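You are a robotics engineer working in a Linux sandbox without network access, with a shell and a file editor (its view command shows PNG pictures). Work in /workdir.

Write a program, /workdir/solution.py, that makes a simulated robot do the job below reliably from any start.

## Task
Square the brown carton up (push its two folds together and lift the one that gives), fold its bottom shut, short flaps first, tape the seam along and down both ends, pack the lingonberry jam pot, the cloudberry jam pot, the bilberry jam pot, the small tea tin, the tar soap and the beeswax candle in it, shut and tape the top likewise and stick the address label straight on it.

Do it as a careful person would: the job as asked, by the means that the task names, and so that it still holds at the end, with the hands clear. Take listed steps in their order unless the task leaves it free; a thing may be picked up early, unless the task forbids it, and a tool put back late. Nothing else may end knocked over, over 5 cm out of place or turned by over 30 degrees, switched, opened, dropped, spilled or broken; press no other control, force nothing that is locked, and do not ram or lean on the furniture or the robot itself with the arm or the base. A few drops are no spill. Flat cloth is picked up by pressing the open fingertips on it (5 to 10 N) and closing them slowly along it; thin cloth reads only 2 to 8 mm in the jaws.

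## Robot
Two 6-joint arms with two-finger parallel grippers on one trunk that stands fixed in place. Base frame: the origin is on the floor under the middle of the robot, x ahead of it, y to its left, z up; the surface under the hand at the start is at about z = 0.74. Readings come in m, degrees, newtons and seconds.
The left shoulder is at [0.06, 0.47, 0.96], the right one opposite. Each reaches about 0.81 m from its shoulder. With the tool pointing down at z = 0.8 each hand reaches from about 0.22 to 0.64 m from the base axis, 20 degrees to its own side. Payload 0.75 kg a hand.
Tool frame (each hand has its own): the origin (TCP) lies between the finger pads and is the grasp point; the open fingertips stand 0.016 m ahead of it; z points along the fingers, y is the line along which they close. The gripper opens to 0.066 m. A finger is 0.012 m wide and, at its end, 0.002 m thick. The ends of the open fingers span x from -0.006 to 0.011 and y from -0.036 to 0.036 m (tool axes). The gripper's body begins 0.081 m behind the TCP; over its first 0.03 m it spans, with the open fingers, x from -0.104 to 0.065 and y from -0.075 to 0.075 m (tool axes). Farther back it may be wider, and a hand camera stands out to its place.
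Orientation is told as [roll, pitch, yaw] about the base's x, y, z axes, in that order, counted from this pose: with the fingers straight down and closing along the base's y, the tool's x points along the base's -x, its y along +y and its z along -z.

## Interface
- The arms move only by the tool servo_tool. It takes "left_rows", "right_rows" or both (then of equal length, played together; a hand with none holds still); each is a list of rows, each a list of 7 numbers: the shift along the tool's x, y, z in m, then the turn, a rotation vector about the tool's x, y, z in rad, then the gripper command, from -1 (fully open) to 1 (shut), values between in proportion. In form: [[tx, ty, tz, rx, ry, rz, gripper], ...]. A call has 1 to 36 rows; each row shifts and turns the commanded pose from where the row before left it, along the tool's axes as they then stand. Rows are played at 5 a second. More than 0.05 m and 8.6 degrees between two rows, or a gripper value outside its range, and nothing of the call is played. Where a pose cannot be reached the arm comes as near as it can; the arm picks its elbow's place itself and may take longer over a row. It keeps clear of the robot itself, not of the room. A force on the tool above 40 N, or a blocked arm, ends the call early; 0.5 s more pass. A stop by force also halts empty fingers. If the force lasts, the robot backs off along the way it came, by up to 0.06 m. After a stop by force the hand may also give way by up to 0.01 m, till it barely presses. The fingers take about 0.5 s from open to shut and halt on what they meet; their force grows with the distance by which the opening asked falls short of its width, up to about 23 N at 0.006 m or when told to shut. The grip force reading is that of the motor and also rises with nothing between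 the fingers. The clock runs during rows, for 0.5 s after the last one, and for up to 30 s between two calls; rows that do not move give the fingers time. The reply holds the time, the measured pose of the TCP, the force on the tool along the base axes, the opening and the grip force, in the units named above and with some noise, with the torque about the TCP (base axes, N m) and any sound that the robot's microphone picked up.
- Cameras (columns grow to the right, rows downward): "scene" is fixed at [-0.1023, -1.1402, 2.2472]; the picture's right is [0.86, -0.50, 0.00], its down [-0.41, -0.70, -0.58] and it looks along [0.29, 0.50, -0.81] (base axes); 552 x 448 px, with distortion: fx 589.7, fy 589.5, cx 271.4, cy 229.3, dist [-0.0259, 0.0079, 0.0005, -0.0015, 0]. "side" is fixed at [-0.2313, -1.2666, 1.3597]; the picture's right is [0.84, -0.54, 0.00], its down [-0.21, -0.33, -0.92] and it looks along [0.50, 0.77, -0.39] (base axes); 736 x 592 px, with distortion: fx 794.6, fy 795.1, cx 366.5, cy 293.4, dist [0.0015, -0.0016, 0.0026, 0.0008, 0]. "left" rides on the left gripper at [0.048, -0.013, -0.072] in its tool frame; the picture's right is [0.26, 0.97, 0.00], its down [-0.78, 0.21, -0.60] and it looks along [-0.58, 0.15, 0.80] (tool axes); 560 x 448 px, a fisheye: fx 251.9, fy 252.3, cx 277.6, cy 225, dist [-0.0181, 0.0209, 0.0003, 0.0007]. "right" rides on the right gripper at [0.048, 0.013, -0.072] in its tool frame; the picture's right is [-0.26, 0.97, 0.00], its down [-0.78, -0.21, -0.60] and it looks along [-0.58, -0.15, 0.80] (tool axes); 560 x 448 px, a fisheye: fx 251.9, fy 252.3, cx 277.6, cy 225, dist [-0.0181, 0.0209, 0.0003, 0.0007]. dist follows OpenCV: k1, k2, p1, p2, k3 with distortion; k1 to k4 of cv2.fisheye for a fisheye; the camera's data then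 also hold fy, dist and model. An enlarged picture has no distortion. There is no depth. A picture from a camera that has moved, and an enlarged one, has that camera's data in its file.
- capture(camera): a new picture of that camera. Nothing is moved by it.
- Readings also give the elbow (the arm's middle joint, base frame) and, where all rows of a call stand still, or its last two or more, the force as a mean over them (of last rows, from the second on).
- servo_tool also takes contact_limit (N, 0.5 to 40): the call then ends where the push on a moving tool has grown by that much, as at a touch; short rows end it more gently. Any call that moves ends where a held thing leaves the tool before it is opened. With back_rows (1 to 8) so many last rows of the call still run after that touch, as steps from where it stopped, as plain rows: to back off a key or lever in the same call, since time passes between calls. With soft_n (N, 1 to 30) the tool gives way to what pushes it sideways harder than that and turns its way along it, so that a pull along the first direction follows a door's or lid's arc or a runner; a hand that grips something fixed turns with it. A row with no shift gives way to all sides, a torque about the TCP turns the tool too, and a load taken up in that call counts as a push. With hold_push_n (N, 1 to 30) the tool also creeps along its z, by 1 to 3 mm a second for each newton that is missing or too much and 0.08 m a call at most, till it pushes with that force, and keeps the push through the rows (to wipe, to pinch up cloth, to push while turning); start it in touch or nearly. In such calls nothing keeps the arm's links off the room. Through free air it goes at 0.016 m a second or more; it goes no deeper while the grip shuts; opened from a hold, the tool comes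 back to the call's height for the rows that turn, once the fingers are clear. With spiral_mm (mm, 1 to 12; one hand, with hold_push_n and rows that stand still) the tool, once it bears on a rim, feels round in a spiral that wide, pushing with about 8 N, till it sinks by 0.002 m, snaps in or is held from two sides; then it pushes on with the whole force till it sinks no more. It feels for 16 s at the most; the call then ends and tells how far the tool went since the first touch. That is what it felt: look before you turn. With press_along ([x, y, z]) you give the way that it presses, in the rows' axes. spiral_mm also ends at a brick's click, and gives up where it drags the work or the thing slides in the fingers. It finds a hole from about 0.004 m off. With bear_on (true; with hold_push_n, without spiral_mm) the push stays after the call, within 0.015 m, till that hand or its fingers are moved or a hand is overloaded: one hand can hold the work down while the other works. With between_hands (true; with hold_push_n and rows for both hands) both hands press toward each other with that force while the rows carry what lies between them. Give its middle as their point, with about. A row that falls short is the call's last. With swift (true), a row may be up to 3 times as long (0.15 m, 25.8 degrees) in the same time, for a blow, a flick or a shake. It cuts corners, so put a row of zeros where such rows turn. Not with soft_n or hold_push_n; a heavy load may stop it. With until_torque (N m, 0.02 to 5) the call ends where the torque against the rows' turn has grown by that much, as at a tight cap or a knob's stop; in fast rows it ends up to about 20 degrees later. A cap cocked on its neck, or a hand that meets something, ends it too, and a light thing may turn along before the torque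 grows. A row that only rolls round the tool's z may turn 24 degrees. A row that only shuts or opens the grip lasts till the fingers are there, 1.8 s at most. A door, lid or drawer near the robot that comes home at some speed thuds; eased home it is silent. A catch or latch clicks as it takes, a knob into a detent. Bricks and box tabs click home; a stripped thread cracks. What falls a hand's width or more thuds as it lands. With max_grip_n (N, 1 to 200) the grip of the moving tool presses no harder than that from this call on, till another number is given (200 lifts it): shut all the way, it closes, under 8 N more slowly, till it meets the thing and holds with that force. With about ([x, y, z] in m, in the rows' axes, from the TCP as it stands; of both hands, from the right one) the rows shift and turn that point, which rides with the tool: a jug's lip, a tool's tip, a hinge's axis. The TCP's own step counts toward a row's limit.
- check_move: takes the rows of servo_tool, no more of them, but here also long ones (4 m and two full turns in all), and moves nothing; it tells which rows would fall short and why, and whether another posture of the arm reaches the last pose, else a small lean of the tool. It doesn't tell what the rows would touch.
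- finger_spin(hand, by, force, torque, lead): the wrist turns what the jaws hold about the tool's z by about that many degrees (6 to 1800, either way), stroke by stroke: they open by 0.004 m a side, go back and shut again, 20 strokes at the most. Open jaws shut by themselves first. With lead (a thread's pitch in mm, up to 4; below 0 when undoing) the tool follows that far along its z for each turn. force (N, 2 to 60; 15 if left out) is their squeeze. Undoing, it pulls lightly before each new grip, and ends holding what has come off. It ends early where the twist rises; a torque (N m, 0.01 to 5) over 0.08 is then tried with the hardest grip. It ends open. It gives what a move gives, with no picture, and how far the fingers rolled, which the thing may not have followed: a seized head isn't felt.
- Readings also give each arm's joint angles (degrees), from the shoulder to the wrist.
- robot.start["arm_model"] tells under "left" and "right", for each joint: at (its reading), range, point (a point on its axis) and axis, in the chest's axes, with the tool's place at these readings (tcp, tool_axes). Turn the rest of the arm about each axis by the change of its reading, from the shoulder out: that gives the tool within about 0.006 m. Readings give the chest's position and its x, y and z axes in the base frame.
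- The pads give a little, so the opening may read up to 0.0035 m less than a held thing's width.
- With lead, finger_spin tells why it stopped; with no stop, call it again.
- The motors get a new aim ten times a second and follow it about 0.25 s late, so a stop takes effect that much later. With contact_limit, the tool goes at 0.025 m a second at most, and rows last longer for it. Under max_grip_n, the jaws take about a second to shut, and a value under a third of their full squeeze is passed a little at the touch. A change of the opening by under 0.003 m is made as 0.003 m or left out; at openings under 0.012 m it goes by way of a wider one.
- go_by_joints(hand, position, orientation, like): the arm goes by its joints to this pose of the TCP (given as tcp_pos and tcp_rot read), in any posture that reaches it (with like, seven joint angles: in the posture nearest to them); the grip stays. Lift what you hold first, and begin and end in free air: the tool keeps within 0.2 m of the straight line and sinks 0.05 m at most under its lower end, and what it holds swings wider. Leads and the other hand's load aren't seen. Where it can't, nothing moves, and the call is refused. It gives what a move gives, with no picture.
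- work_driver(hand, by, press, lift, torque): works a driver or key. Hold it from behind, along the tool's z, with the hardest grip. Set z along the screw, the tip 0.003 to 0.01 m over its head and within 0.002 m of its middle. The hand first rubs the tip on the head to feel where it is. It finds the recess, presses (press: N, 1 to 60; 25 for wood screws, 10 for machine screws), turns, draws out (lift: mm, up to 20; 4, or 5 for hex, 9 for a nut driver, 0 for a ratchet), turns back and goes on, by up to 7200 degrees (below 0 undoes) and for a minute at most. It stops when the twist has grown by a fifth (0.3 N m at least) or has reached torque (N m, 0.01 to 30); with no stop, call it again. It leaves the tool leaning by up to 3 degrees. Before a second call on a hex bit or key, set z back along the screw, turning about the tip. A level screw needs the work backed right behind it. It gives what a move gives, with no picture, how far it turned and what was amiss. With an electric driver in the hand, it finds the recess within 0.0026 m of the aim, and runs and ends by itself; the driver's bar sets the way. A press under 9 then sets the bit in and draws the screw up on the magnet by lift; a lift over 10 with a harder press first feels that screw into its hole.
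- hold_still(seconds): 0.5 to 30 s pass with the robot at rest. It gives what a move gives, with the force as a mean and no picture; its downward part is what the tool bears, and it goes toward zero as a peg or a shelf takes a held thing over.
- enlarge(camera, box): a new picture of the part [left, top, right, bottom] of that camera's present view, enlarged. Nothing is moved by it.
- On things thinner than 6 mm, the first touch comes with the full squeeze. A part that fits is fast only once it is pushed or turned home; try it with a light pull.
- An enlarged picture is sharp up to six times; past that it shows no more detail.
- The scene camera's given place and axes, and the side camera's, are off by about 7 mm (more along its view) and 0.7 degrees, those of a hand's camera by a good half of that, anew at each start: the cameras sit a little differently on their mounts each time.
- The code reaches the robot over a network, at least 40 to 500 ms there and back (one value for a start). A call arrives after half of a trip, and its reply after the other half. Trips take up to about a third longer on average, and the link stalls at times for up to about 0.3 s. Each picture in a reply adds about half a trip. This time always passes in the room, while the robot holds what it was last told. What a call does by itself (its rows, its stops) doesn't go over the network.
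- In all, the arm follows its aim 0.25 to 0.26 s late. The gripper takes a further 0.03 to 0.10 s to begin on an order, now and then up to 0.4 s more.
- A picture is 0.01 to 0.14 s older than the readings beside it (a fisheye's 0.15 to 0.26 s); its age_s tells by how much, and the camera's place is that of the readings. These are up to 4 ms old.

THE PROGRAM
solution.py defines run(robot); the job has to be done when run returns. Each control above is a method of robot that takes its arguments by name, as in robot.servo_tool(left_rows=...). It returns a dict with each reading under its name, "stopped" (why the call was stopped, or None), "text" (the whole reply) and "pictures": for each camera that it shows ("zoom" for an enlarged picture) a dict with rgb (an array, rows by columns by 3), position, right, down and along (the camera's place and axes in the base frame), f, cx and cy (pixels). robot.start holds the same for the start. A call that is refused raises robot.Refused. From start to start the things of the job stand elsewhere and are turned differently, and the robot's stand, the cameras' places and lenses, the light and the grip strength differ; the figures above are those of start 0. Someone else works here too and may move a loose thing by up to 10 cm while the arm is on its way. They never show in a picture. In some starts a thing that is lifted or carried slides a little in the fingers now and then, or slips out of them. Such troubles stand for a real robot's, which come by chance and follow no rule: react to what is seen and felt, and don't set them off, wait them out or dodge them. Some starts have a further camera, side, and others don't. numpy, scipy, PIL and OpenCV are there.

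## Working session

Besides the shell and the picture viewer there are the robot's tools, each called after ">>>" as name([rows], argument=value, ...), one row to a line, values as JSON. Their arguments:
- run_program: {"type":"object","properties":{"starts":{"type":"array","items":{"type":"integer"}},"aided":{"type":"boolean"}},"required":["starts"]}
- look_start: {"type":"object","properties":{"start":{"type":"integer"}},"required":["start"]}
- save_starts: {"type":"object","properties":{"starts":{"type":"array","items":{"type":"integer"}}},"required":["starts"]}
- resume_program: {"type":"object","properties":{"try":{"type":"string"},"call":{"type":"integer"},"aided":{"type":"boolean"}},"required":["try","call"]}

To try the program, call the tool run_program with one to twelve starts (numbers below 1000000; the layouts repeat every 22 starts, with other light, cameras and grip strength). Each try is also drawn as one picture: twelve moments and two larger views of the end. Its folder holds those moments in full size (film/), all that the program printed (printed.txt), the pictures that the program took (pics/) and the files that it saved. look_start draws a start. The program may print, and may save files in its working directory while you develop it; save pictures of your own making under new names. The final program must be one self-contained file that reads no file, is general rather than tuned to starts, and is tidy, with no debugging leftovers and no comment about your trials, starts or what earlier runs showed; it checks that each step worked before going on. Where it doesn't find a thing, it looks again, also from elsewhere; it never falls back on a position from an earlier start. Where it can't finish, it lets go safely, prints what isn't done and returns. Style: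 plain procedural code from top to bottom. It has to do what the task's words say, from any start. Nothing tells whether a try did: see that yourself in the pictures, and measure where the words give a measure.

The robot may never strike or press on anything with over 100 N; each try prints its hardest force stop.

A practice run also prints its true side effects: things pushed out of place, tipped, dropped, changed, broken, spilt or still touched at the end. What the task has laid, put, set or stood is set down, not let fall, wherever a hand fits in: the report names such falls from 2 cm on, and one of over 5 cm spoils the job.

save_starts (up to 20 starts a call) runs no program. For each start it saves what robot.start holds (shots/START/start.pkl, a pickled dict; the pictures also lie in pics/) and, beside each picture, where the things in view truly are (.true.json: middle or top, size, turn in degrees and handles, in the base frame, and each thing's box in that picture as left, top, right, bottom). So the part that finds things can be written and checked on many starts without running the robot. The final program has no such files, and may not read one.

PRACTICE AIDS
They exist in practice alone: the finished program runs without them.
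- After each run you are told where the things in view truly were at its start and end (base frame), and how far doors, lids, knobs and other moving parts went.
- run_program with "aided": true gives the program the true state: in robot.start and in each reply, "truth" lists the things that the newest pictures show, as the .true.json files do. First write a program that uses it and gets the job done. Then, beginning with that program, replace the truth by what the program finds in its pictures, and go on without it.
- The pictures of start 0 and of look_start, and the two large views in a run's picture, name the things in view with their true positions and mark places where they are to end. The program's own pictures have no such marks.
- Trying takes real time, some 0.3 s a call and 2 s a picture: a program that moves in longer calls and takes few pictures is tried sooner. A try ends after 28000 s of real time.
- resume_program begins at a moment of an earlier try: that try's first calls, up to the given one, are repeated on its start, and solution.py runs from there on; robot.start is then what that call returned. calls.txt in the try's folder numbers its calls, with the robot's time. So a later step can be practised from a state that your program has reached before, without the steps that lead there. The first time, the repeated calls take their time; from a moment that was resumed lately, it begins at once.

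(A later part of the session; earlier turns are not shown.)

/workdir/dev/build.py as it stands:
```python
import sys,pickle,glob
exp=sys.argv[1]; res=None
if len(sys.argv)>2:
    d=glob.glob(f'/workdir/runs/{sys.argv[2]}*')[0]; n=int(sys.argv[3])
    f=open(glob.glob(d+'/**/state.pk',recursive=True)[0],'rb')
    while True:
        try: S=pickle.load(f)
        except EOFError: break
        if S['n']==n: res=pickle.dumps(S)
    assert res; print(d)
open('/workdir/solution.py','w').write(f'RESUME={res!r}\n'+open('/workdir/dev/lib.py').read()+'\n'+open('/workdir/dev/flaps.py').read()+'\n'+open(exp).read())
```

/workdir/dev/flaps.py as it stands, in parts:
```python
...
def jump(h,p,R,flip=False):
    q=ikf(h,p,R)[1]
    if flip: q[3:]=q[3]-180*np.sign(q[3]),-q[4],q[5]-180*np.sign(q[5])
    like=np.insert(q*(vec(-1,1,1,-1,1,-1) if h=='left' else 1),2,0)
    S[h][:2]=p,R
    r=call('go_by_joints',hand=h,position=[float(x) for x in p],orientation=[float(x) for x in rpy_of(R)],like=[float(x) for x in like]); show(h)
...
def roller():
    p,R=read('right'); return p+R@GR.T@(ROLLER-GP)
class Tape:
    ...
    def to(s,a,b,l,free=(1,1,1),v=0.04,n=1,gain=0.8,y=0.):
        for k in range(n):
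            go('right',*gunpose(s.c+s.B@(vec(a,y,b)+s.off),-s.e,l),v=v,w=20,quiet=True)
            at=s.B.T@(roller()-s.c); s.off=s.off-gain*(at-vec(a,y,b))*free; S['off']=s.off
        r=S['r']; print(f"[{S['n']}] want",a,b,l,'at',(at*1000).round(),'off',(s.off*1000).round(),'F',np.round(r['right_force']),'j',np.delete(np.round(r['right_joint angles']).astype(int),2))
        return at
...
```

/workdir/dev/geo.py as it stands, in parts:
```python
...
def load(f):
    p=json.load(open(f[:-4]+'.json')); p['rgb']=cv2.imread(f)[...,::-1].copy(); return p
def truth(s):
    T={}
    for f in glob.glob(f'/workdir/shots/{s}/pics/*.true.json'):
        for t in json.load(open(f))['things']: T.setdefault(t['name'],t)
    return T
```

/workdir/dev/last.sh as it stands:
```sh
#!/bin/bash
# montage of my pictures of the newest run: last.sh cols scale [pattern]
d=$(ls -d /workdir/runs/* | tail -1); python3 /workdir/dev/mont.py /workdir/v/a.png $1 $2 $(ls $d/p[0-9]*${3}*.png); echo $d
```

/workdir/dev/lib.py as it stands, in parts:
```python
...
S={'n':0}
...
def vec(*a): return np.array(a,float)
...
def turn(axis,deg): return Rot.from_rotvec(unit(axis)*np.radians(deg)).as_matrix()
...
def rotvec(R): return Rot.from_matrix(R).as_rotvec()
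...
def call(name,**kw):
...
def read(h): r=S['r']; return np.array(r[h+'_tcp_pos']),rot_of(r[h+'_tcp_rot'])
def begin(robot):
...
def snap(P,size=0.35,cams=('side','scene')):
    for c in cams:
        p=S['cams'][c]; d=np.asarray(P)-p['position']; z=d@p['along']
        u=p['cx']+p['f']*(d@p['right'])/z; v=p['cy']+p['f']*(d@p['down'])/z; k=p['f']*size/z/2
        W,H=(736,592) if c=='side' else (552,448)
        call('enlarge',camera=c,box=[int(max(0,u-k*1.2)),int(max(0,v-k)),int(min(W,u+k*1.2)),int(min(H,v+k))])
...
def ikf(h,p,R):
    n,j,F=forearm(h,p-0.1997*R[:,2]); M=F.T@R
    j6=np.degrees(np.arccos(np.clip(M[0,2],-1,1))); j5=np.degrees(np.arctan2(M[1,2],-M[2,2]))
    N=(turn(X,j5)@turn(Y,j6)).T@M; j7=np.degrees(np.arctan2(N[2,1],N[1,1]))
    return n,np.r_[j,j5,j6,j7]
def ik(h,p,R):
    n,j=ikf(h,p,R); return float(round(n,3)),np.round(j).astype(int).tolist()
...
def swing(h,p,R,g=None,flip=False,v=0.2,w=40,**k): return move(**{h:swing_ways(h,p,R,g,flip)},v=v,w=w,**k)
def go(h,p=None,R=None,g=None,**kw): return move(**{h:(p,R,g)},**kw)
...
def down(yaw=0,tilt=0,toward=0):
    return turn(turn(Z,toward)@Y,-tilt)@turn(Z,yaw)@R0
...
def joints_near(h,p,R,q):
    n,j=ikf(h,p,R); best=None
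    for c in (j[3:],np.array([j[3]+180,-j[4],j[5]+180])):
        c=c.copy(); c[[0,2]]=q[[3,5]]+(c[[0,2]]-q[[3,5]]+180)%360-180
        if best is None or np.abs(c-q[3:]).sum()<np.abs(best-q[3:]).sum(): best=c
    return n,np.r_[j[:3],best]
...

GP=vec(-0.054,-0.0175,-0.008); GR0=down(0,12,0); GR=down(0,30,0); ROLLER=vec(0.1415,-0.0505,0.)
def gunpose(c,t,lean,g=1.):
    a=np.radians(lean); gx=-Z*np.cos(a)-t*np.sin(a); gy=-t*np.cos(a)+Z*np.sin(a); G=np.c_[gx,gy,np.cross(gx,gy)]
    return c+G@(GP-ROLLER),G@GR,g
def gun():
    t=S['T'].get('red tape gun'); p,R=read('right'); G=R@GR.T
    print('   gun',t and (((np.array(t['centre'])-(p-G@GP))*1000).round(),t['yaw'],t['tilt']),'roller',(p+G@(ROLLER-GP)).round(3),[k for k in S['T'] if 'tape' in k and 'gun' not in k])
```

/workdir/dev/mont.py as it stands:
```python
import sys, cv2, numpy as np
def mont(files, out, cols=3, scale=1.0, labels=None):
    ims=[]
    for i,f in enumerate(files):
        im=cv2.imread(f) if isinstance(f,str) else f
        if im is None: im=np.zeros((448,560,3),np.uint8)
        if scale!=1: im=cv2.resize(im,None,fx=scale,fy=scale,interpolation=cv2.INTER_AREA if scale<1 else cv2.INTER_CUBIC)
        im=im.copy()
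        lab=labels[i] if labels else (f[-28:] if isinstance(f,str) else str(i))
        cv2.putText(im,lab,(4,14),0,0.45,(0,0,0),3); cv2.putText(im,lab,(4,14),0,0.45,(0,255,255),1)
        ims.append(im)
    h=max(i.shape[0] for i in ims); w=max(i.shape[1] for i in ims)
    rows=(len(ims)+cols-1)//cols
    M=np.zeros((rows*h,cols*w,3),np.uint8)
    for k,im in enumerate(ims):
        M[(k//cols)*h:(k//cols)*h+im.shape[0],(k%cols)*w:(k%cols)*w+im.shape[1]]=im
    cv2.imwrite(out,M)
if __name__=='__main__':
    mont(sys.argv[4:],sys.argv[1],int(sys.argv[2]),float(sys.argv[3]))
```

>>> resume_program(try="050_start11", call=181, aided=true)

```text
start 11: the program ran to its end; ended at 316 s after 20 calls; force stops 0; side effects: parcel front bottom is still touched; parcel gun is still touched; picture: runs/051_start11/film.png
truly, at the start (base frame, m): brown carton middle [0.463, -0.125, 0.742], turned -96.0 degrees; lingonberry jam pot middle [0.582, 0.04, 0.771], turned -177.0 degrees; brown carton inside top [0.422, -0.121, 0.818], turned -96.0 degrees; cloudberry jam pot middle [0.36, 0.078, 0.771], turned 178.0 degrees; bilberry jam pot middle [0.352, 0.171, 0.771], turned 70.0 degrees; small tea tin middle [0.45, 0.185, 0.774], turned -1.0 degrees; tar soap middle [0.494, 0.282, 0.753], turned -86.0 degrees; beeswax candle middle [0.452, 0.042, 0.769], turned -46.0 degrees; address label middle [0.625, 0.159, 0.815], turned -93.0 degrees; brown carton left bottom flap middle [0.384, -0.087, 0.748], turned to 0.0 degrees (shut 90.0, open 0.0); brown carton front bottom flap middle [0.378, -0.117, 0.742], turned to 0.0 degrees (shut 90.0, open 0.0); brown carton left wall middle [0.466, -0.095, 0.748], turned to 2.0 degrees (shut 90.0, open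 0.0); brown carton back bottom flap middle [0.363, -0.266, 0.751], turned to 0.0 degrees (shut 90.0, open 0.0); brown carton right bottom flap middle [0.364, -0.296, 0.744], turned to -0.0 degrees (shut 90.0, open 0.0); brown carton back wall middle [0.449, -0.274, 0.751], turned to 178.0 degrees (shut 90.0, open 0.0); brown carton right wall middle [0.446, -0.304, 0.744], turned to 2.0 degrees (shut 90.0, open 0.0)
truly, at the end (base frame, m): brown carton middle [0.374, 0.013, 0.864], turned 176.0 degrees; lingonberry jam pot middle [0.592, 0.039, 0.771], turned 179.0 degrees; brown carton inside top [0.368, -0.063, 0.906], turned 176.0 degrees; cloudberry jam pot middle [0.418, 0.371, 0.771], turned 176.0 degrees; bilberry jam pot middle [0.352, 0.171, 0.771], turned 70.0 degrees; small tea tin middle [0.45, 0.185, 0.774], turned -1.0 degrees; tar soap middle [0.494, 0.282, 0.753], turned -86.0 degrees; beeswax candle middle [0.331, 0.297, 0.769], turned -47.0 degrees; address label middle [0.625, 0.159, 0.815], turned -93.0 degrees; brown carton right bottom flap middle [0.296, -0.06, 0.908], turned to 90.0 degrees (shut 90.0, open 0.0); brown carton front bottom flap middle [0.371, -0.025, 0.912], turned to 90.3 degrees (shut 90.0, open 0.0); red tape gun middle [0.224, -0.059, 1.05], turned -18.0 degrees; brown carton right wall middle [0.258, -0.056, 0.864], turned to 87.4 degrees (shut 90.0, open 0.0); brown carton back bottom flap middle [0.359, -0.101, 0.912], turned to 90.3 degrees (shut 90.0, open 0.0); brown carton left bottom flap middle [0.434, -0.067, 0.908], turned to 90.0 degrees (shut 90.0, open 0.0); brown carton back wall middle [0.356, -0.14, 0.864], turned to 92.6 degrees (shut 90.0, open 0.0)
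truly, parts that move: brown carton left bottom flap turns from 90 (shut) to 0 (open) degrees: 0 at the start, 0 to 90 on the way, 90 at the end; brown carton front bottom flap turns from 90 (shut) to 0 (open) degrees: 0 at the start, 0 to 90.3 on the way, 90.3 at the end; brown carton left wall turns from 90 (shut) to 0 (open) degrees: 2 at the start, 2 to 2 on the way, 2 at the end; brown carton back bottom flap turns from 90 (shut) to 0 (open) degrees: 0 at the start, 0 to 90.3 on the way, 90.3 at the end; brown carton right bottom flap turns from 90 (shut) to 0 (open) degrees: -0 at the start, -0 to 90 on the way, 90 at the end; brown carton back wall turns from 90 (shut) to 0 (open) degrees: 178 at the start, 92.6 to 178 on the way, 92.6 at the end; brown carton right wall turns from 90 (shut) to 0 (open) degrees: 2 at the start, 2 to 87.4 on the way, 87.4 at the end
[182] want -0.11 0.018 10 at [-106.    5.   17.] off [-2.  2. 12.] F [5. 5. 8.] j [ 58 -11 109  42  29 117]
   gun (array([ 2., -3., -6.]), -2.0, 89) roller [ 0.26  -0.051  0.931] []
  at [-106.    5.   17.]
[184] want -0.135 0.018 12 at [-141.   -1.   -4.] off [-2.  2. 12.] F [ 6. 10. -1.] j [ 64 -12 113  33  25 128]
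   gun (array([ 2., -4., -6.]), -17.0, 86) roller [ 0.224 -0.055  0.91 ] []
  at [-141.   -1.   -4.]
[186] want -0.135 0.0 18 at [-143.   -3.  -22.] off [-2.  2. 12.] F [ 4. 10. -3.] j [ 70 -13 118  18  17 139]
   gun (array([ 3., -4., -7.]), -12.0, 86) roller [ 0.222 -0.057  0.892] []
  at [-143.   -3.  -22.]
   press err [  5.  -1. -33.] F [-4. -1. -7.]
   gun (array([ 3., -3., -7.]), -9.0, 87) roller [ 0.229 -0.058  0.893] []
  at [-136.   -4.  -21.]
   press err [ 10.  -1. -24.] F [-2. -1. -0.]
   gun (array([ 1., -3., -7.]), -5.0, 89) roller [ 0.234 -0.054  0.892] []
  at [-132.    0.  -22.]
  !! ['heard: snap']
   press err [ 14.  -1. -22.] F [-1.  0.  1.]
   gun (array([ 0., -3., -8.]), -3.0, 89) roller [ 0.237 -0.053  0.885] []
  at [-129.    1.  -29.]
   press err [ 17.   0. -19.] F [-4. -0.  2.]
   gun (array([-1., -5., -8.]), -10.0, 88) roller [ 0.239 -0.05   0.879] []
  at [-127.    5.  -35.]
   press err [ 17.   3. -15.] F [-5. -0.  5.]
   gun (array([-4., -6., -7.]), -19.0, 87) roller [ 0.237 -0.045  0.874] []
  at [-129.   10.  -40.]
[198] r p [ 0.192 -0.04   1.054] e [ 32  -1 -32] [-1.6  0.9  0.2] F [ 4 10 -2] gap 0.022 j [ 71 -11 123  29  10 128]
   gun (array([-4., -7., -8.]), -27.0, 85) roller [ 0.217 -0.055  0.858] []
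  at [-148.   -2.  -56.]
[200] r p [ 0.193 -0.042  1.106] e [ 33  -3 -40] [-2.3  0.8  0.2] F [  2   3 -11] gap 0.0217 j [ 70 -14 116  14  20 144]
   gun (array([ -1.,  -5., -10.]), -18.0, 86) roller [ 0.219 -0.06   0.91 ] []
  at [-146.   -7.   -4.]
```

```bash
cd /workdir; dev/last.sh 4 0.7
```

```text
/workdir/runs/051_start11
```

View /workdir/v/a.png

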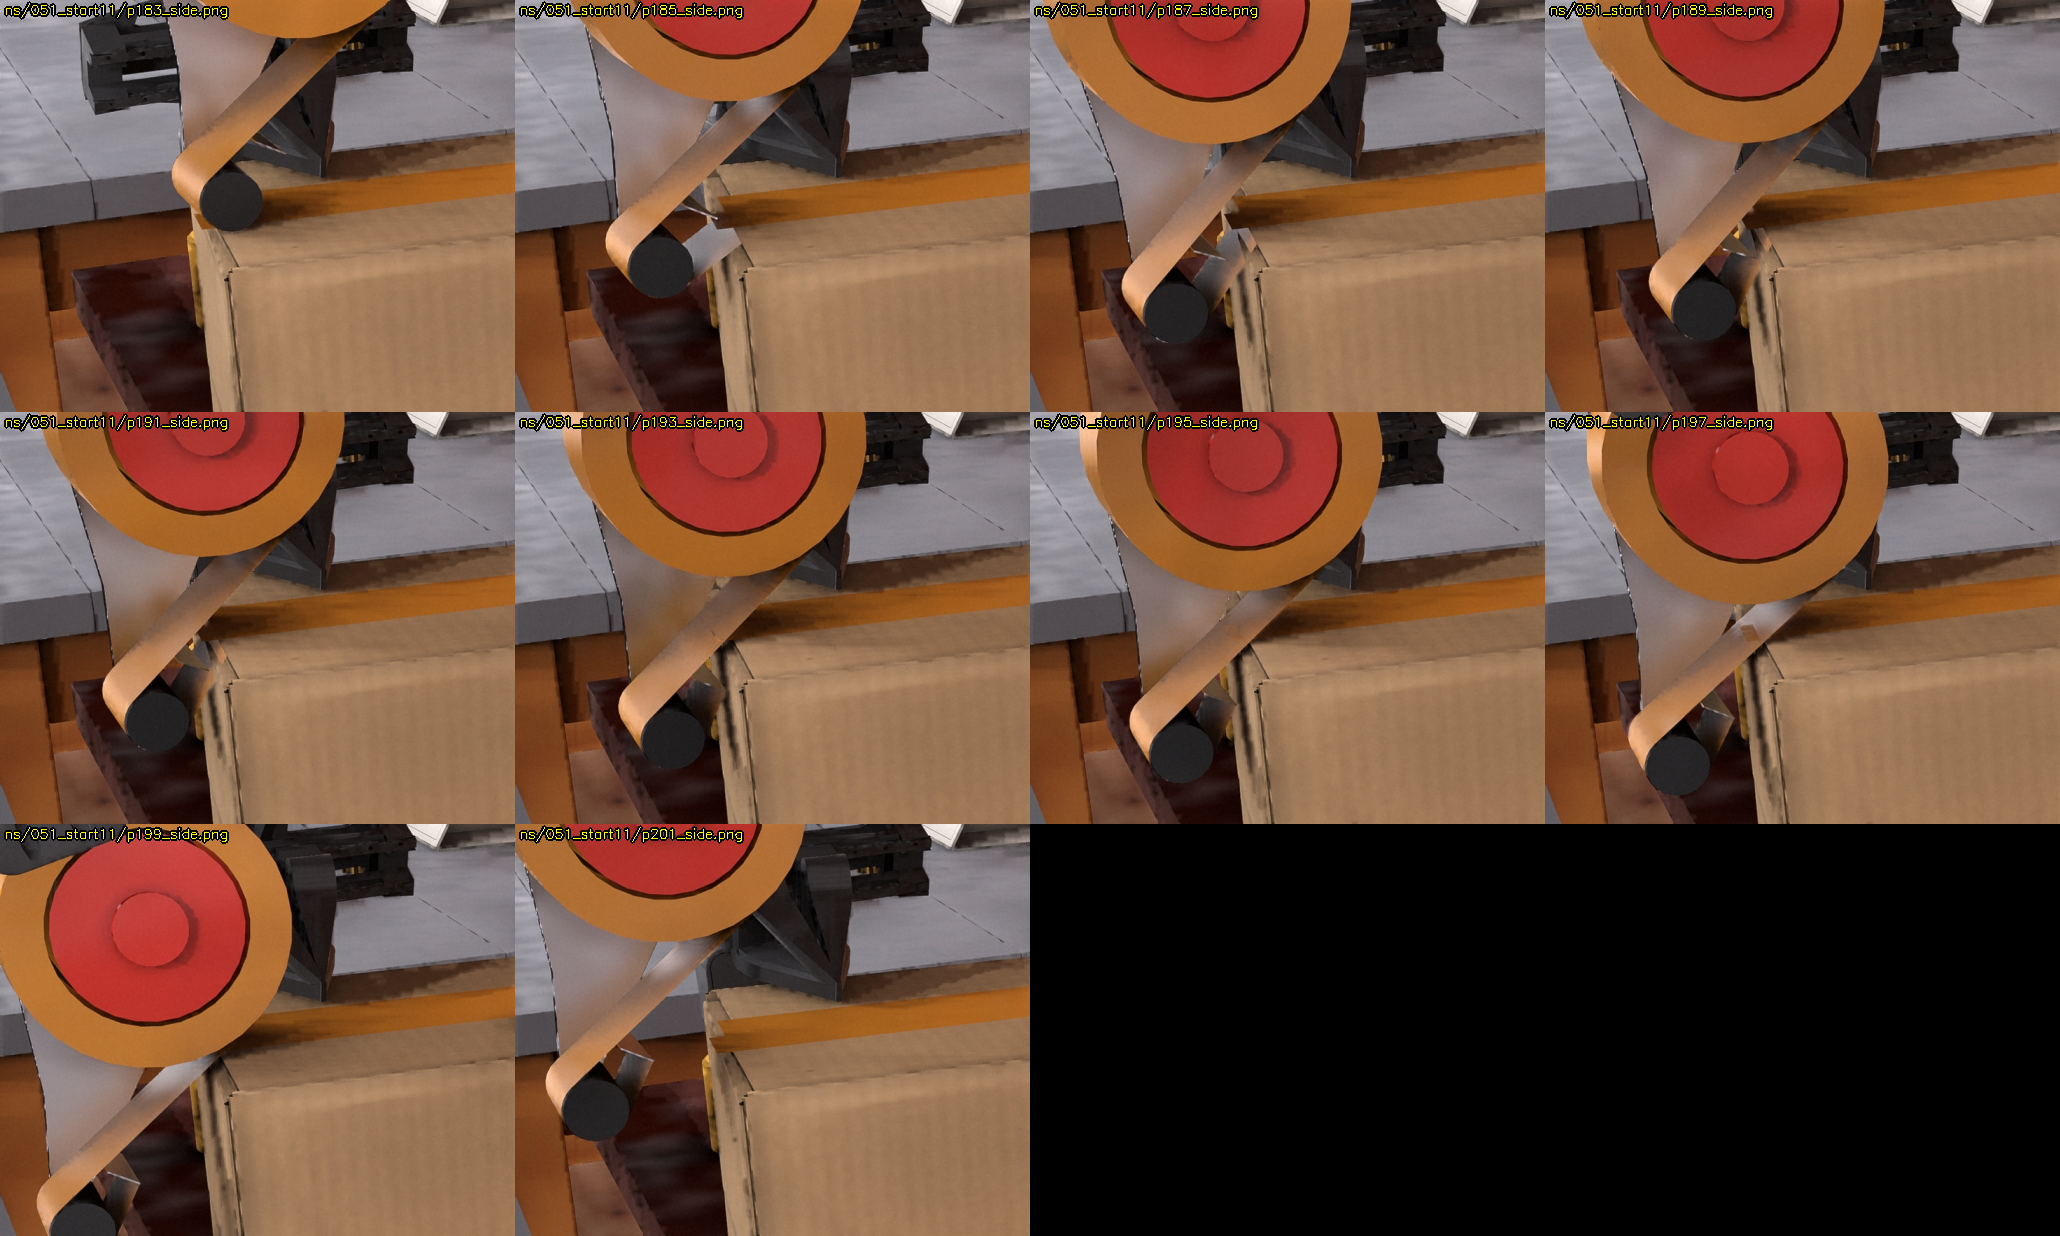

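```bash
cd /workdir
cat > dev/t5.py <<'E'
RESUME=None
exec(open('/workdir/dev/lib.py').read()); exec(open('/workdir/dev/flaps.py').read())
import itertools
for zt in (0.914,0.842):
  for cx,cy,az in itertools.product((0.35,0.42),(0.0,-0.08,-0.2),(-5,-15,-25,-35)):
    c=vec(cx,cy,zt); e=turn(Z,az)@X
    path=[(0.135,0.02,3),(0.135,-0.035,3),(0.121,0.012,8),(0.05,0.012,10),(-0.09,0.012,10),(-0.13,0.02,20),(-0.13,0.012,45),(-0.121,-0.045,45),(-0.135,-0.05,15)]
    W=[gunpose(c+a*e+b*Z,-e,l)[:2] for a,b,l in path]
    q=ikf('right',*W[0])[1]; Q=[];N=[]
    for a,b in zip(W,W[1:]):
        rv=rotvec(a[1].T@b[1])
        for k in range(1,13):
            n,q=joints_near('right',a[0]+(b[0]-a[0])*k/12,a[1]@Rot.from_rotvec(rv*k/12).as_matrix(),q); Q.append(q); N.append(n)
    Q=np.array(Q)
    print(zt,cx,cy,az,'reach %.2f %.2f'%(min(N),max(N)),'j1',int(Q[:,0].max()),'j5',int(Q[:,3].min()),int(Q[:,3].max()),'j6min',int(np.abs(Q[:,4]).min()),'j7',int(Q[:,5].min()),int(Q[:,5].max()))
E
python3 dev/t5.py; python3 - <<'E'
import pickle
s=pickle.load(open('/workdir/shots/11/start.pkl','rb'))
for j in s['arm_model']['right']['joints'] if 'joints' in s['arm_model']['right'] else s['arm_model']['right'].items(): print(j)
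E
```

```text
0.914 0.35 0.0 -5 reach 0.36 0.58 j1 96 j5 -101 52 j6min 6 j7 110 247
0.914 0.35 0.0 -15 reach 0.41 0.55 j1 98 j5 -89 51 j6min 14 j7 112 239
0.914 0.35 0.0 -25 reach 0.45 0.51 j1 98 j5 -80 48 j6min 23 j7 118 235
0.914 0.35 0.0 -35 reach 0.46 0.56 j1 96 j5 -73 38 j6min 22 j7 132 236
0.914 0.35 -0.08 -5 reach 0.29 0.55 j1 98 j5 -104 58 j6min 4 j7 98 250
0.914 0.35 -0.08 -15 reach 0.34 0.51 j1 100 j5 -93 58 j6min 11 j7 100 246
0.914 0.35 -0.08 -25 reach 0.38 0.48 j1 99 j5 -85 58 j6min 21 j7 103 243
0.914 0.35 -0.08 -35 reach 0.41 0.48 j1 98 j5 -79 54 j6min 21 j7 111 244
0.914 0.35 -0.2 -5 reach 0.20 0.51 j1 106 j5 -90 61 j6min 9 j7 86 238
0.914 0.35 -0.2 -15 reach 0.24 0.48 j1 106 j5 -90 62 j6min 11 j7 87 245
0.914 0.35 -0.2 -25 reach 0.28 0.45 j1 104 j5 -87 63 j6min 18 j7 89 247
0.914 0.35 -0.2 -35 reach 0.31 0.42 j1 101 j5 -82 64 j6min 22 j7 93 249
0.914 0.42 0.0 -5 reach 0.36 0.64 j1 84 j5 -114 49 j6min 2 j7 107 254
0.914 0.42 0.0 -15 reach 0.42 0.60 j1 88 j5 -94 47 j6min 10 j7 119 239
0.914 0.42 0.0 -25 reach 0.46 0.57 j1 89 j5 -82 45 j6min 19 j7 121 231
0.914 0.42 0.0 -35 reach 0.49 0.55 j1 89 j5 -74 38 j6min 26 j7 130 228
0.914 0.42 -0.08 -5 reach 0.29 0.60 j1 82 j5 -143 54 j6min 1 j7 99 287
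0.914 0.42 -0.08 -15 reach 0.34 0.57 j1 87 j5 -102 54 j6min 6 j7 106 248
0.914 0.42 -0.08 -25 reach 0.39 0.53 j1 89 j5 -90 54 j6min 13 j7 107 241
0.914 0.42 -0.08 -35 reach 0.43 0.50 j1 89 j5 -82 52 j6min 22 j7 113 238
0.914 0.42 -0.2 -5 reach 0.20 0.57 j1 76 j5 -166 60 j6min 2 j7 86 302
0.914 0.42 -0.2 -15 reach 0.24 0.54 j1 86 j5 -104 60 j6min 3 j7 91 249
0.914 0.42 -0.2 -25 reach 0.29 0.51 j1 89 j5 -96 61 j6min 8 j7 94 248
0.914 0.42 -0.2 -35 reach 0.33 0.47 j1 88 j5 -89 61 j6min 17 j7 96 246
0.842 0.35 0.0 -5 reach 0.34 0.55 j1 96 j5 -209 61 j6min 5 j7 94 370
0.842 0.35 0.0 -15 reach 0.39 0.52 j1 98 j5 -104 63 j6min 9 j7 96 273
0.842 0.35 0.0 -25 reach 0.42 0.48 j1 98 j5 -89 67 j6min 10 j7 96 259
0.842 0.35 0.0 -35 reach 0.43 0.53 j1 96 j5 -79 69 j6min 10 j7 99 255
0.842 0.35 -0.08 -5 reach 0.26 0.52 j1 98 j5 -224 68 j6min 4 j7 82 382
0.842 0.35 -0.08 -15 reach 0.31 0.48 j1 100 j5 -132 69 j6min 6 j7 84 299
0.842 0.35 -0.08 -25 reach 0.35 0.44 j1 99 j5 -99 74 j6min 7 j7 83 275
0.842 0.35 -0.08 -35 reach 0.37 0.46 j1 98 j5 -86 81 j6min 7 j7 82 268
0.842 0.35 -0.2 -5 reach 0.15 0.48 j1 106 j5 -265 69 j6min 8 j7 71 414
0.842 0.35 -0.2 -15 reach 0.20 0.45 j1 106 j5 -193 70 j6min 6 j7 73 355
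0.842 0.35 -0.2 -25 reach 0.24 0.41 j1 104 j5 -112 74 j6min 8 j7 73 284
0.842 0.35 -0.2 -35 reach 0.27 0.38 j1 101 j5 -97 79 j6min 7 j7 73 277
0.842 0.42 0.0 -5 reach 0.34 0.61 j1 84 j5 -257 60 j6min 2 j7 95 413
0.842 0.42 0.0 -15 reach 0.39 0.57 j1 88 j5 -140 55 j6min 2 j7 105 304
0.842 0.42 0.0 -25 reach 0.44 0.54 j1 89 j5 -95 58 j6min 12 j7 105 254
0.842 0.42 0.0 -35 reach 0.47 0.53 j1 89 j5 -82 58 j6min 13 j7 109 248
0.842 0.42 -0.08 -5 reach 0.26 0.57 j1 82 j5 55 233 j6min 2 j7 -92 103
0.842 0.42 -0.08 -15 reach 0.32 0.54 j1 87 j5 -209 64 j6min 6 j7 90 369
0.842 0.42 -0.08 -25 reach 0.36 0.50 j1 89 j5 -112 66 j6min 8 j7 91 281
0.842 0.42 -0.08 -35 reach 0.40 0.47 j1 89 j5 -91 70 j6min 9 j7 91 265
0.842 0.42 -0.2 -5 reach 0.15 0.54 j1 76 j5 60 233 j6min 3 j7 -96 90
0.842 0.42 -0.2 -15 reach 0.20 0.51 j1 86 j5 -249 70 j6min 3 j7 76 402
0.842 0.42 -0.2 -25 reach 0.25 0.47 j1 89 j5 -176 69 j6min 6 j7 80 339
0.842 0.42 -0.2 -35 reach 0.29 0.44 j1 88 j5 -113 74 j6min 6 j7 79 285
('at', [52.13, 17.15, 0.0, 77.93, 0.0, 85.8, 51.84])
('range', [[-175.0, 175.0], [-104.0, 70.0], [0.0, 0.0], [2.0, 178.0], [-175.0, 175.0], [-105.0, 126.0], [-175.0, 175.0]])
('point', [[0.06, -0.47, -0.0481], [0.06, -0.47, 0.0], [0.06, -0.47, 0.0], [0.1492, -0.3553, 0.2691], [0.2715, -0.198, 0.2514], [0.3327, -0.1194, 0.2426], [0.3317, -0.1206, 0.1379]])
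('axis', [[0.0, 0.0, 1.0], [-0.7894, 0.6139, 0.0], [0.0, 0.0, 0.0], [-0.7894, 0.6139, 0.0], [0.6115, 0.7863, -0.0884], [-0.7894, 0.6139, 0.0], [-0.0094, -0.012, -0.9999]])
('slides', [False, False, False, False, False, False, False])
('tcp', [0.3309, -0.1218, 0.0429])
('tool_axes', [[-1.0, -0.0042, 0.0086], [-0.0043, 0.9999, -0.012], [-0.0086, -0.012, -0.9999]])
```

```bash
cd /workdir; sed -i 's/^import itertools/import itertools; GR=down(180,44,0)/; s/(0.0,-0.08,-0.2),(-5,-15,-25,-35)/(0.0,-0.08,-0.16),(-5,-15,-25)/' dev/t5.py; python3 dev/t5.py; cat dev/coll.py
```

```text
0.914 0.35 0.0 -5 reach 0.40 0.62 j1 99 j5 -71 32 j6min 29 j7 -51 40
0.914 0.35 0.0 -15 reach 0.46 0.59 j1 100 j5 -67 29 j6min 35 j7 -46 38
0.914 0.35 0.0 -25 reach 0.49 0.56 j1 99 j5 -62 23 j6min 44 j7 -37 36
0.914 0.35 -0.08 -5 reach 0.33 0.58 j1 102 j5 -74 38 j6min 26 j7 -64 45
0.914 0.35 -0.08 -15 reach 0.39 0.55 j1 102 j5 -70 36 j6min 31 j7 -58 46
0.914 0.35 -0.08 -25 reach 0.42 0.52 j1 100 j5 -66 31 j6min 39 j7 -50 45
0.914 0.35 -0.16 -5 reach 0.27 0.55 j1 107 j5 -72 42 j6min 27 j7 -74 45
0.914 0.35 -0.16 -15 reach 0.32 0.52 j1 105 j5 -71 41 j6min 31 j7 -69 50
0.914 0.35 -0.16 -25 reach 0.36 0.49 j1 103 j5 -68 38 j6min 36 j7 -63 51
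0.914 0.42 0.0 -5 reach 0.40 0.67 j1 88 j5 -72 33 j6min 25 j7 -49 35
0.914 0.42 0.0 -15 reach 0.46 0.64 j1 90 j5 -67 28 j6min 33 j7 -41 35
0.914 0.42 0.0 -25 reach 0.50 0.61 j1 90 j5 -63 24 j6min 40 j7 -38 32
0.914 0.42 -0.08 -5 reach 0.33 0.63 j1 88 j5 -77 36 j6min 21 j7 -61 40
0.914 0.42 -0.08 -15 reach 0.38 0.60 j1 91 j5 -73 34 j6min 28 j7 -55 42
0.914 0.42 -0.08 -25 reach 0.44 0.57 j1 91 j5 -68 31 j6min 34 j7 -50 41
0.914 0.42 -0.16 -5 reach 0.27 0.61 j1 88 j5 -75 41 j6min 20 j7 -72 37
0.914 0.42 -0.16 -15 reach 0.31 0.58 j1 91 j5 -75 39 j6min 25 j7 -66 45
0.914 0.42 -0.16 -25 reach 0.37 0.55 j1 91 j5 -71 37 j6min 30 j7 -61 47
0.842 0.35 0.0 -5 reach 0.38 0.58 j1 99 j5 -86 37 j6min 16 j7 -61 59
0.842 0.35 0.0 -15 reach 0.43 0.55 j1 100 j5 -76 34 j6min 24 j7 -55 53
0.842 0.35 0.0 -25 reach 0.46 0.52 j1 99 j5 -68 29 j6min 33 j7 -46 48
0.842 0.35 -0.08 -5 reach 0.30 0.54 j1 102 j5 -90 43 j6min 13 j7 -73 67
0.842 0.35 -0.08 -15 reach 0.35 0.51 j1 102 j5 -81 42 j6min 19 j7 -69 62
0.842 0.35 -0.08 -25 reach 0.39 0.48 j1 100 j5 -73 39 j6min 28 j7 -61 58
0.842 0.35 -0.16 -5 reach 0.23 0.51 j1 107 j5 -90 47 j6min 12 j7 -84 70
0.842 0.35 -0.16 -15 reach 0.28 0.48 j1 105 j5 -82 47 j6min 16 j7 -80 69
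0.842 0.35 -0.16 -25 reach 0.32 0.45 j1 103 j5 -76 46 j6min 25 j7 -75 66
0.842 0.42 0.0 -5 reach 0.38 0.64 j1 88 j5 -93 34 j6min 13 j7 -58 60
0.842 0.42 0.0 -15 reach 0.43 0.60 j1 90 j5 -79 32 j6min 21 j7 -51 51
0.842 0.42 0.0 -25 reach 0.48 0.57 j1 90 j5 -70 28 j6min 30 j7 -46 44
0.842 0.42 -0.08 -5 reach 0.30 0.60 j1 88 j5 -102 40 j6min 8 j7 -71 69
0.842 0.42 -0.08 -15 reach 0.36 0.57 j1 91 j5 -87 39 j6min 15 j7 -65 62
0.842 0.42 -0.08 -25 reach 0.40 0.54 j1 91 j5 -77 37 j6min 23 j7 -59 56
0.842 0.42 -0.16 -5 reach 0.23 0.57 j1 88 j5 -106 44 j6min 5 j7 -82 73
0.842 0.42 -0.16 -15 reach 0.28 0.54 j1 91 j5 -93 44 j6min 11 j7 -76 69
0.842 0.42 -0.16 -25 reach 0.33 0.51 j1 91 j5 -83 43 j6min 17 j7 -72 64
import numpy as np
def blk(x0,x1,y0,y1,z0,z1,s=.005):
    g=np.stack(np.meshgrid(*[np.linspace(a,b,max(2,int(abs(b-a)/s)+1)) for a,b in((x0,x1),(y0,y1),(z0,z1))],indexing='ij'),-1)
    m=np.ones(g.shape[:3],bool); m[1:-1,1:-1,1:-1]=False; return g[m]
def parts(gap,h='right'):
    f=[]
    for z in np.arange(.016,-.069,-.004):
        x0,x1,y0,y1=[np.interp(-z,[-.016,.047,.068],v) for v in([-.004,-.025,-.02],[.008,.028,.02],[0,.005,.006],[.003,.029,.027])]
        for s in(1,-1): f.append(blk(x0,x1,s*(gap/2+y0),s*(gap/2+y1),z,z))
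    f=np.vstack(f); c=.013 if h=='right' else -.013
    return dict(tip=f[f[:,2]>0],finger=f[f[:,2]<=0],rail=blk(-.035,.027,-.075,.075,-.068,-.1),cube=blk(.04,.064,c-.01,c+.01,-.066,-.088),
      dummy=np.vstack([blk(-.112,-.085,-.023,.023,-.095,-.125),blk(-.085,-.04,-.023,.023,-.11,-.135)]),body=np.vstack([blk(-.04,.014,-.025,.025,-.1,-.135),blk(-.024,.024,-.024,.024,-.135,-.23)]))
def panel(o,u,v,lu,lv,t=.002): return (o,np.c_[u,v,np.cross(u,v)],np.array([lu,lv,t]))
def box(c,e,zt,ang):
    Z=np.array([0,0,1.]); f=np.cross(Z,e); P={}
    for k,n,d,w,dz in(('near',e,.107,.0715,-.004),('far',-e,.107,.0715,-.004),('left',-f,.0765,.105,0),('right',f,.0765,.105,0)):
        H=np.array([c[0],c[1],zt+dz])-d*n; a=np.radians(ang.get(k,0)); u=np.cos(a)*Z+np.sin(a)*n; v=np.cross(Z,n)
        P[k]=panel(H+.0375*u,u,v,.0375,w); P[k+'W']=panel(H-.085*Z,Z,v,.085,w+.003)
    return P
def dist(X,p):
    d=np.abs((X-p[0])@p[1])-p[2]; return (np.linalg.norm(np.maximum(d,0),axis=1)+np.minimum(d.max(1),0)).min()
def cloud(pose,h):
    p,R,g=pose; return {k:X@R.T+p for k,X in parts((1-g)/2*.066,h).items()}
def report(pose,h,P,lim=.012):
    return ' '.join(f'{k}-{n}:{d*1000:.0f}' for k,X in cloud(pose,h).items() for n,q in P.items() for d in[dist(X,q)] if d<lim)
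def hands(a,b):
    from scipy.spatial import cKDTree
    A,B=cloud(a,'left'),cloud(b,'right'); return min((round(cKDTree(X).query(Y)[0].min(),3),k,n) for k,X in A.items() for n,Y in B.items())
```

```bash
cd /workdir
sed -i 's/GR0=down(0,12,0); GR=down(0,30,0)/GR0=down(180,30,0); GR=down(180,44,0)/' dev/lib.py
cat > dev/e.py <<'E'
def run(robot):
    begin(robot)
    c=vec(0.365,-0.0635,0.914); e=turn(Z,-4)@X; f=np.cross(Z,e); S.pop('off',None); T=Tape(c,e)
    def look(a=0.09,cams=('side',),s=0.2): snap(c+a*e,s,cams); gun(); print('  at',(T.B.T@(roller()-c)*1000).round())
    q=vec(0.505,-0.51,0.769); G=turn(Z,-11); p=q+G@GP
    for d in (0,2,-2,4,-4,6,-6):
        R=turn(Z,d)@G@GR0; js=[ikf('right',p+h*Z,R)[1][5] for h in (0,0.06,0.12,0.2)]
        print(d,np.round(js))
        if max(np.abs(js))<172 and min(js)*max(js)>0: break
    jump('right',p+0.12*Z,R); go('right',p+0.04*Z,quiet=True); d=p+0.04*Z-read('right')[0]; go('right',p+d,v=0.08); snap(q,0.4)
    go('right',g=1.,hold=5)
    go('right',p+0.1*Z,v=0.05,quiet=True); go('right',p+0.2*Z,quiet=True); snap(q+0.2*Z,0.5); gun()
    swing('right',*gunpose(c+0.06*e-0.25*f+0.02*Z,-e,10),w=30); snap(c-0.25*f+0.1*Z,0.5); gun()
    T.to(0.07,0.06,10,(0,0,0),v=0.12); T.to(0.07,0.05,10,n=2); look(cams=('side','scene'),s=0.4)
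    call('capture',camera='right'); call('capture',camera='left')
E
python3 dev/build.py dev/e.py 044 136; V=1 python3 dev/dry.py | grep -v "gun\|  at"
```

```text
/workdir/runs/044_start11
0 [ -17. -145. -166. -171.]
[137] r p [ 0.449 -0.517  0.881] e [0 0 0] [-0. -0. -0.] F [ 9  2 -2] gap 0.066 j [  -5    2  130   -9   18 -166]
[139] r p [ 0.449 -0.517  0.761] e [0 0 0] [-0. -0. -0.] F [ 9  2 -2] gap 0.066 j [  -5   24  133 -159    8  -17]
[142] r p [ 0.449 -0.517  0.761] e [0 0 0] [-0. -0. -0.] F [ 9  2 -2] gap 0.066 j [  -5   24  133 -159    8  -17]
[147] r p [ 0.407 -0.309  1.132] e [0 0 0] [-0. -0. -0.] F [ 9  2 -2] gap 0.066 j [  4  -9  98  45  78 -91]
[150] want 0.07 0.06 10 at [70. -0. 60.] off [0. 0. 0.] F [ 9.  2. -2.] j [ 38  17  58  29  68 -54]
[152] want 0.07 0.05 10 at [70. -0. 50.] off [0. 0. 0.] F [ 9.  2. -2.] j [ 38  16  61  30  66 -55]
dry ok 156
```

```bash
cd /workdir; cat > dev/t6.py <<'E'
RESUME=None
exec(open('/workdir/dev/lib.py').read()); exec(open('/workdir/dev/flaps.py').read())
import sys; sys.path.insert(0,'/workdir/dev'); import geo
for s in range(22):
    T=geo.truth(s); t=T.get('red tape gun')
    if not t: print(s,'no gun'); continue
    G=turn(Z,t['yaw']); p=vec(*t['centre'])+G@GP
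    o=''
    for tilt in (0,10):
        o+=' | '+' '.join(str(ik('right',p+h*Z,G@down(180,tilt,0))[1][3:]) for h in (0,0.15))
    print(s,p.round(2),t['yaw'],o)
E
python3 dev/t6.py; cat dev/geo.py
```

```text
0 no gun
1 no gun
2 [ 0.37 -0.63  0.76] 14.0  | [0, 34, 138] [0, 61, 138] | [17, 25, 118] [9, 53, 129]
3 no gun
4 no gun
5 no gun
6 no gun
7 no gun
8 no gun
9 no gun
10 no gun
11 no gun
12 no gun
13 no gun
14 no gun
15 no gun
16 no gun
17 no gun
18 no gun
19 no gun
20 no gun
21 no gun
import numpy as np, cv2, json, glob, pickle
from scipy.spatial.transform import Rotation as Rot
def cam_axes(p): return np.array([p['right'],p['down'],p['along']],float)
def project(p,X):
    d=(np.atleast_2d(X)-np.array(p['position']))@cam_axes(p).T
    fy=p.get('fy',p['f'])
    if p.get('model')=='fisheye':
        r=np.hypot(d[:,0],d[:,1])+1e-12; th=np.arctan2(r,d[:,2]); k=p['dist']
        td=th*(1+k[0]*th**2+k[1]*th**4+k[2]*th**6+k[3]*th**8)
        x,y=d[:,0]*td/r,d[:,1]*td/r
    else:
        x,y=d[:,0]/d[:,2],d[:,1]/d[:,2]
        if p.get('model')=='radial':
            k=p['dist']; r2=x*x+y*y; s=1+k[0]*r2+k[1]*r2*r2
            x,y=x*s+2*k[2]*x*y+k[3]*(r2+2*x*x), y*s+k[2]*(r2+2*y*y)+2*k[3]*x*y
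    return np.c_[p['cx']+p['f']*x,p['cy']+fy*y]
def rays(p,uv):
    uv=np.atleast_2d(uv).astype(float)
    x=(uv[:,0]-p['cx'])/p['f']; y=(uv[:,1]-p['cy'])/p.get('fy',p['f'])
    if p.get('model')=='fisheye':
        td=np.hypot(x,y)+1e-12; th=td.copy(); k=p['dist']
        for _ in range(8): th=td/(1+k[0]*th**2+k[1]*th**4+k[2]*th**6+k[3]*th**8)
        d=np.c_[x/td*np.sin(th),y/td*np.sin(th),np.cos(th)]
    else:
        if p.get('model')=='radial':
            k=p['dist']; x0,y0=x,y
            for _ in range(6):
                r2=x*x+y*y; s=1+k[0]*r2+k[1]*r2*r2
                x,y=(x0-2*k[2]*x*y-k[3]*(r2+2*x*x))/s,(y0-k[2]*(r2+2*y*y)-2*k[3]*x*y)/s
        d=np.c_[x,y,np.ones_like(x)]; d/=np.linalg.norm(d,axis=1)[:,None]
    return d@cam_axes(p)
def on_plane(p,uv,z):
    d=rays(p,uv); o=np.array(p['position'])
    return o+d*((z-o[2])/d[:,2])[:,None]
def topview(p,x0,x1,y0,y1,z,res):
    xs=np.arange(x1,x0,-res); ys=np.arange(y1,y0,-res)
    X,Y=np.meshgrid(xs,ys,indexing='ij')
    uv=project(p,np.c_[X.ravel(),Y.ravel(),np.full(X.size,z)]).reshape(X.shape+(2,)).astype(np.float32)
    return cv2.remap(p['rgb'],uv[...,0],uv[...,1],cv2.INTER_LINEAR)
def load(f):
    p=json.load(open(f[:-4]+'.json')); p['rgb']=cv2.imread(f)[...,::-1].copy(); return p
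def truth(s):
    T={}
    for f in glob.glob(f'/workdir/shots/{s}/pics/*.true.json'):
        for t in json.load(open(f))['things']: T.setdefault(t['name'],t)
    return T
```

```bash
cd /workdir; sed -i "s/t=T.get('red tape gun')/t=next((v for k,v in T.items() if 'gun' in k or 'dispenser' in k),None)/; s/print(s,p.round(2)/print(s,t['name'],p.round(2)/" dev/t6.py; python3 dev/t6.py; python3 - <<'E'
import sys; sys.path.insert(0,'/workdir/dev'); import geo
for s in (0,1,2,3,5,11): print(s,list(geo.truth(s).keys()))
E
```

```text
0 no gun
1 no gun
2 red tape gun [ 0.37 -0.63  0.76] 14.0  | [0, 34, 138] [0, 61, 138] | [17, 25, 118] [9, 53, 129]
3 no gun
4 no gun
5 no gun
6 no gun
7 no gun
8 no gun
9 no gun
10 no gun
11 no gun
12 no gun
13 no gun
14 no gun
15 no gun
16 no gun
17 no gun
18 no gun
19 no gun
20 no gun
21 no gun
0 ['lingonberry jam pot', 'brown carton inside', 'cloudberry jam pot', 'bilberry jam pot', 'small tea tin', 'tar soap', 'beeswax candle', 'address label', 'brown carton left bottom flap', 'brown carton front bottom flap', 'brown carton left wall', 'brown carton back bottom flap', 'brown carton back wall', 'brown carton left top flap', 'brown carton right bottom flap', 'brown carton front top flap']
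1 ['brown carton', 'lingonberry jam pot', 'brown carton inside', 'cloudberry jam pot', 'bilberry jam pot', 'small tea tin', 'tar soap', 'beeswax candle', 'address label', 'brown carton front bottom flap', 'brown carton left bottom flap', 'brown carton back bottom flap', 'brown carton left wall', 'brown carton back wall', 'brown carton right bottom flap', 'brown carton right wall']
2 ['brown carton', 'lingonberry jam pot', 'brown carton inside', 'cloudberry jam pot', 'bilberry jam pot', 'small tea tin', 'tar soap', 'beeswax candle', 'address label', 'label feeder', 'brown carton back bottom flap', 'brown carton front bottom flap', 'brown carton left bottom flap', 'brown carton right bottom flap', 'red tape gun', 'brown carton back wall']
3 ['brown carton', 'lingonberry jam pot', 'brown carton inside', 'cloudberry jam pot', 'bilberry jam pot', 'small tea tin', 'tar soap', 'beeswax candle', 'address label', 'brown carton left bottom flap', 'brown carton front bottom flap', 'brown carton left wall', 'brown carton back bottom flap', 'brown carton back wall', 'brown carton right bottom flap', 'brown carton left top flap']
5 ['brown carton', 'lingonberry jam pot', 'brown carton inside', 'cloudberry jam pot', 'bilberry jam pot', 'small tea tin', 'tar soap', 'beeswax candle', 'address label', 'brown carton left bottom flap', 'brown carton front bottom flap', 'brown carton left wall', 'brown carton back bottom flap', 'brown carton back wall', 'brown carton right bottom flap', 'brown carton right wall']
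11 ['brown carton', 'lingonberry jam pot', 'brown carton inside', 'cloudberry jam pot', 'bilberry jam pot', 'small tea tin', 'tar soap', 'beeswax candle', 'address label', 'brown carton left bottom flap', 'brown carton front bottom flap', 'brown carton left wall', 'brown carton back bottom flap', 'brown carton right bottom flap', 'brown carton back wall', 'brown carton right wall']
```

```bash
cd /workdir; sed -i 's/GR0=down(180,30,0)/GR0=down(180,5,0)/' dev/lib.py; python3 dev/build.py dev/e.py 044 136; V=1 python3 dev/dry.py | grep -v "gun\|  at"
```

```text
/workdir/runs/044_start11
0 [-175. -175. -175. -176.]
2 [-177. -178. -178. -178.]
-2 [-173. -173. -173. -173.]
4 [-180. -180. -180. -180.]
-4 [-170. -171. -171. -171.]
[137] r p [ 0.449 -0.517  0.881] e [0 0 0] [-0. -0. -0.] F [ 9  2 -2] gap 0.066 j [  -7   12  110   -1   53 -171]
[139] r p [ 0.449 -0.517  0.761] e [0 0 0] [-0. -0. -0.] F [ 9  2 -2] gap 0.066 j [  -7   28  115   -1   33 -170]
[142] r p [ 0.449 -0.517  0.761] e [0 0 0] [-0. -0. -0.] F [ 9  2 -2] gap 0.066 j [  -7   28  115   -1   33 -170]
[147] r p [ 0.407 -0.309  1.132] e [0 0 0] [-0.  0. -0.] F [ 9  2 -2] gap 0.066 j [  4  -9  98  45  78 -91]
[150] want 0.07 0.06 10 at [70. -0. 60.] off [0. 0. 0.] F [ 9.  2. -2.] j [ 38  17  58  29  68 -54]
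[152] want 0.07 0.05 10 at [70. -0. 50.] off [0. 0. 0.] F [ 9.  2. -2.] j [ 38  16  61  30  66 -55]
dry ok 156
```

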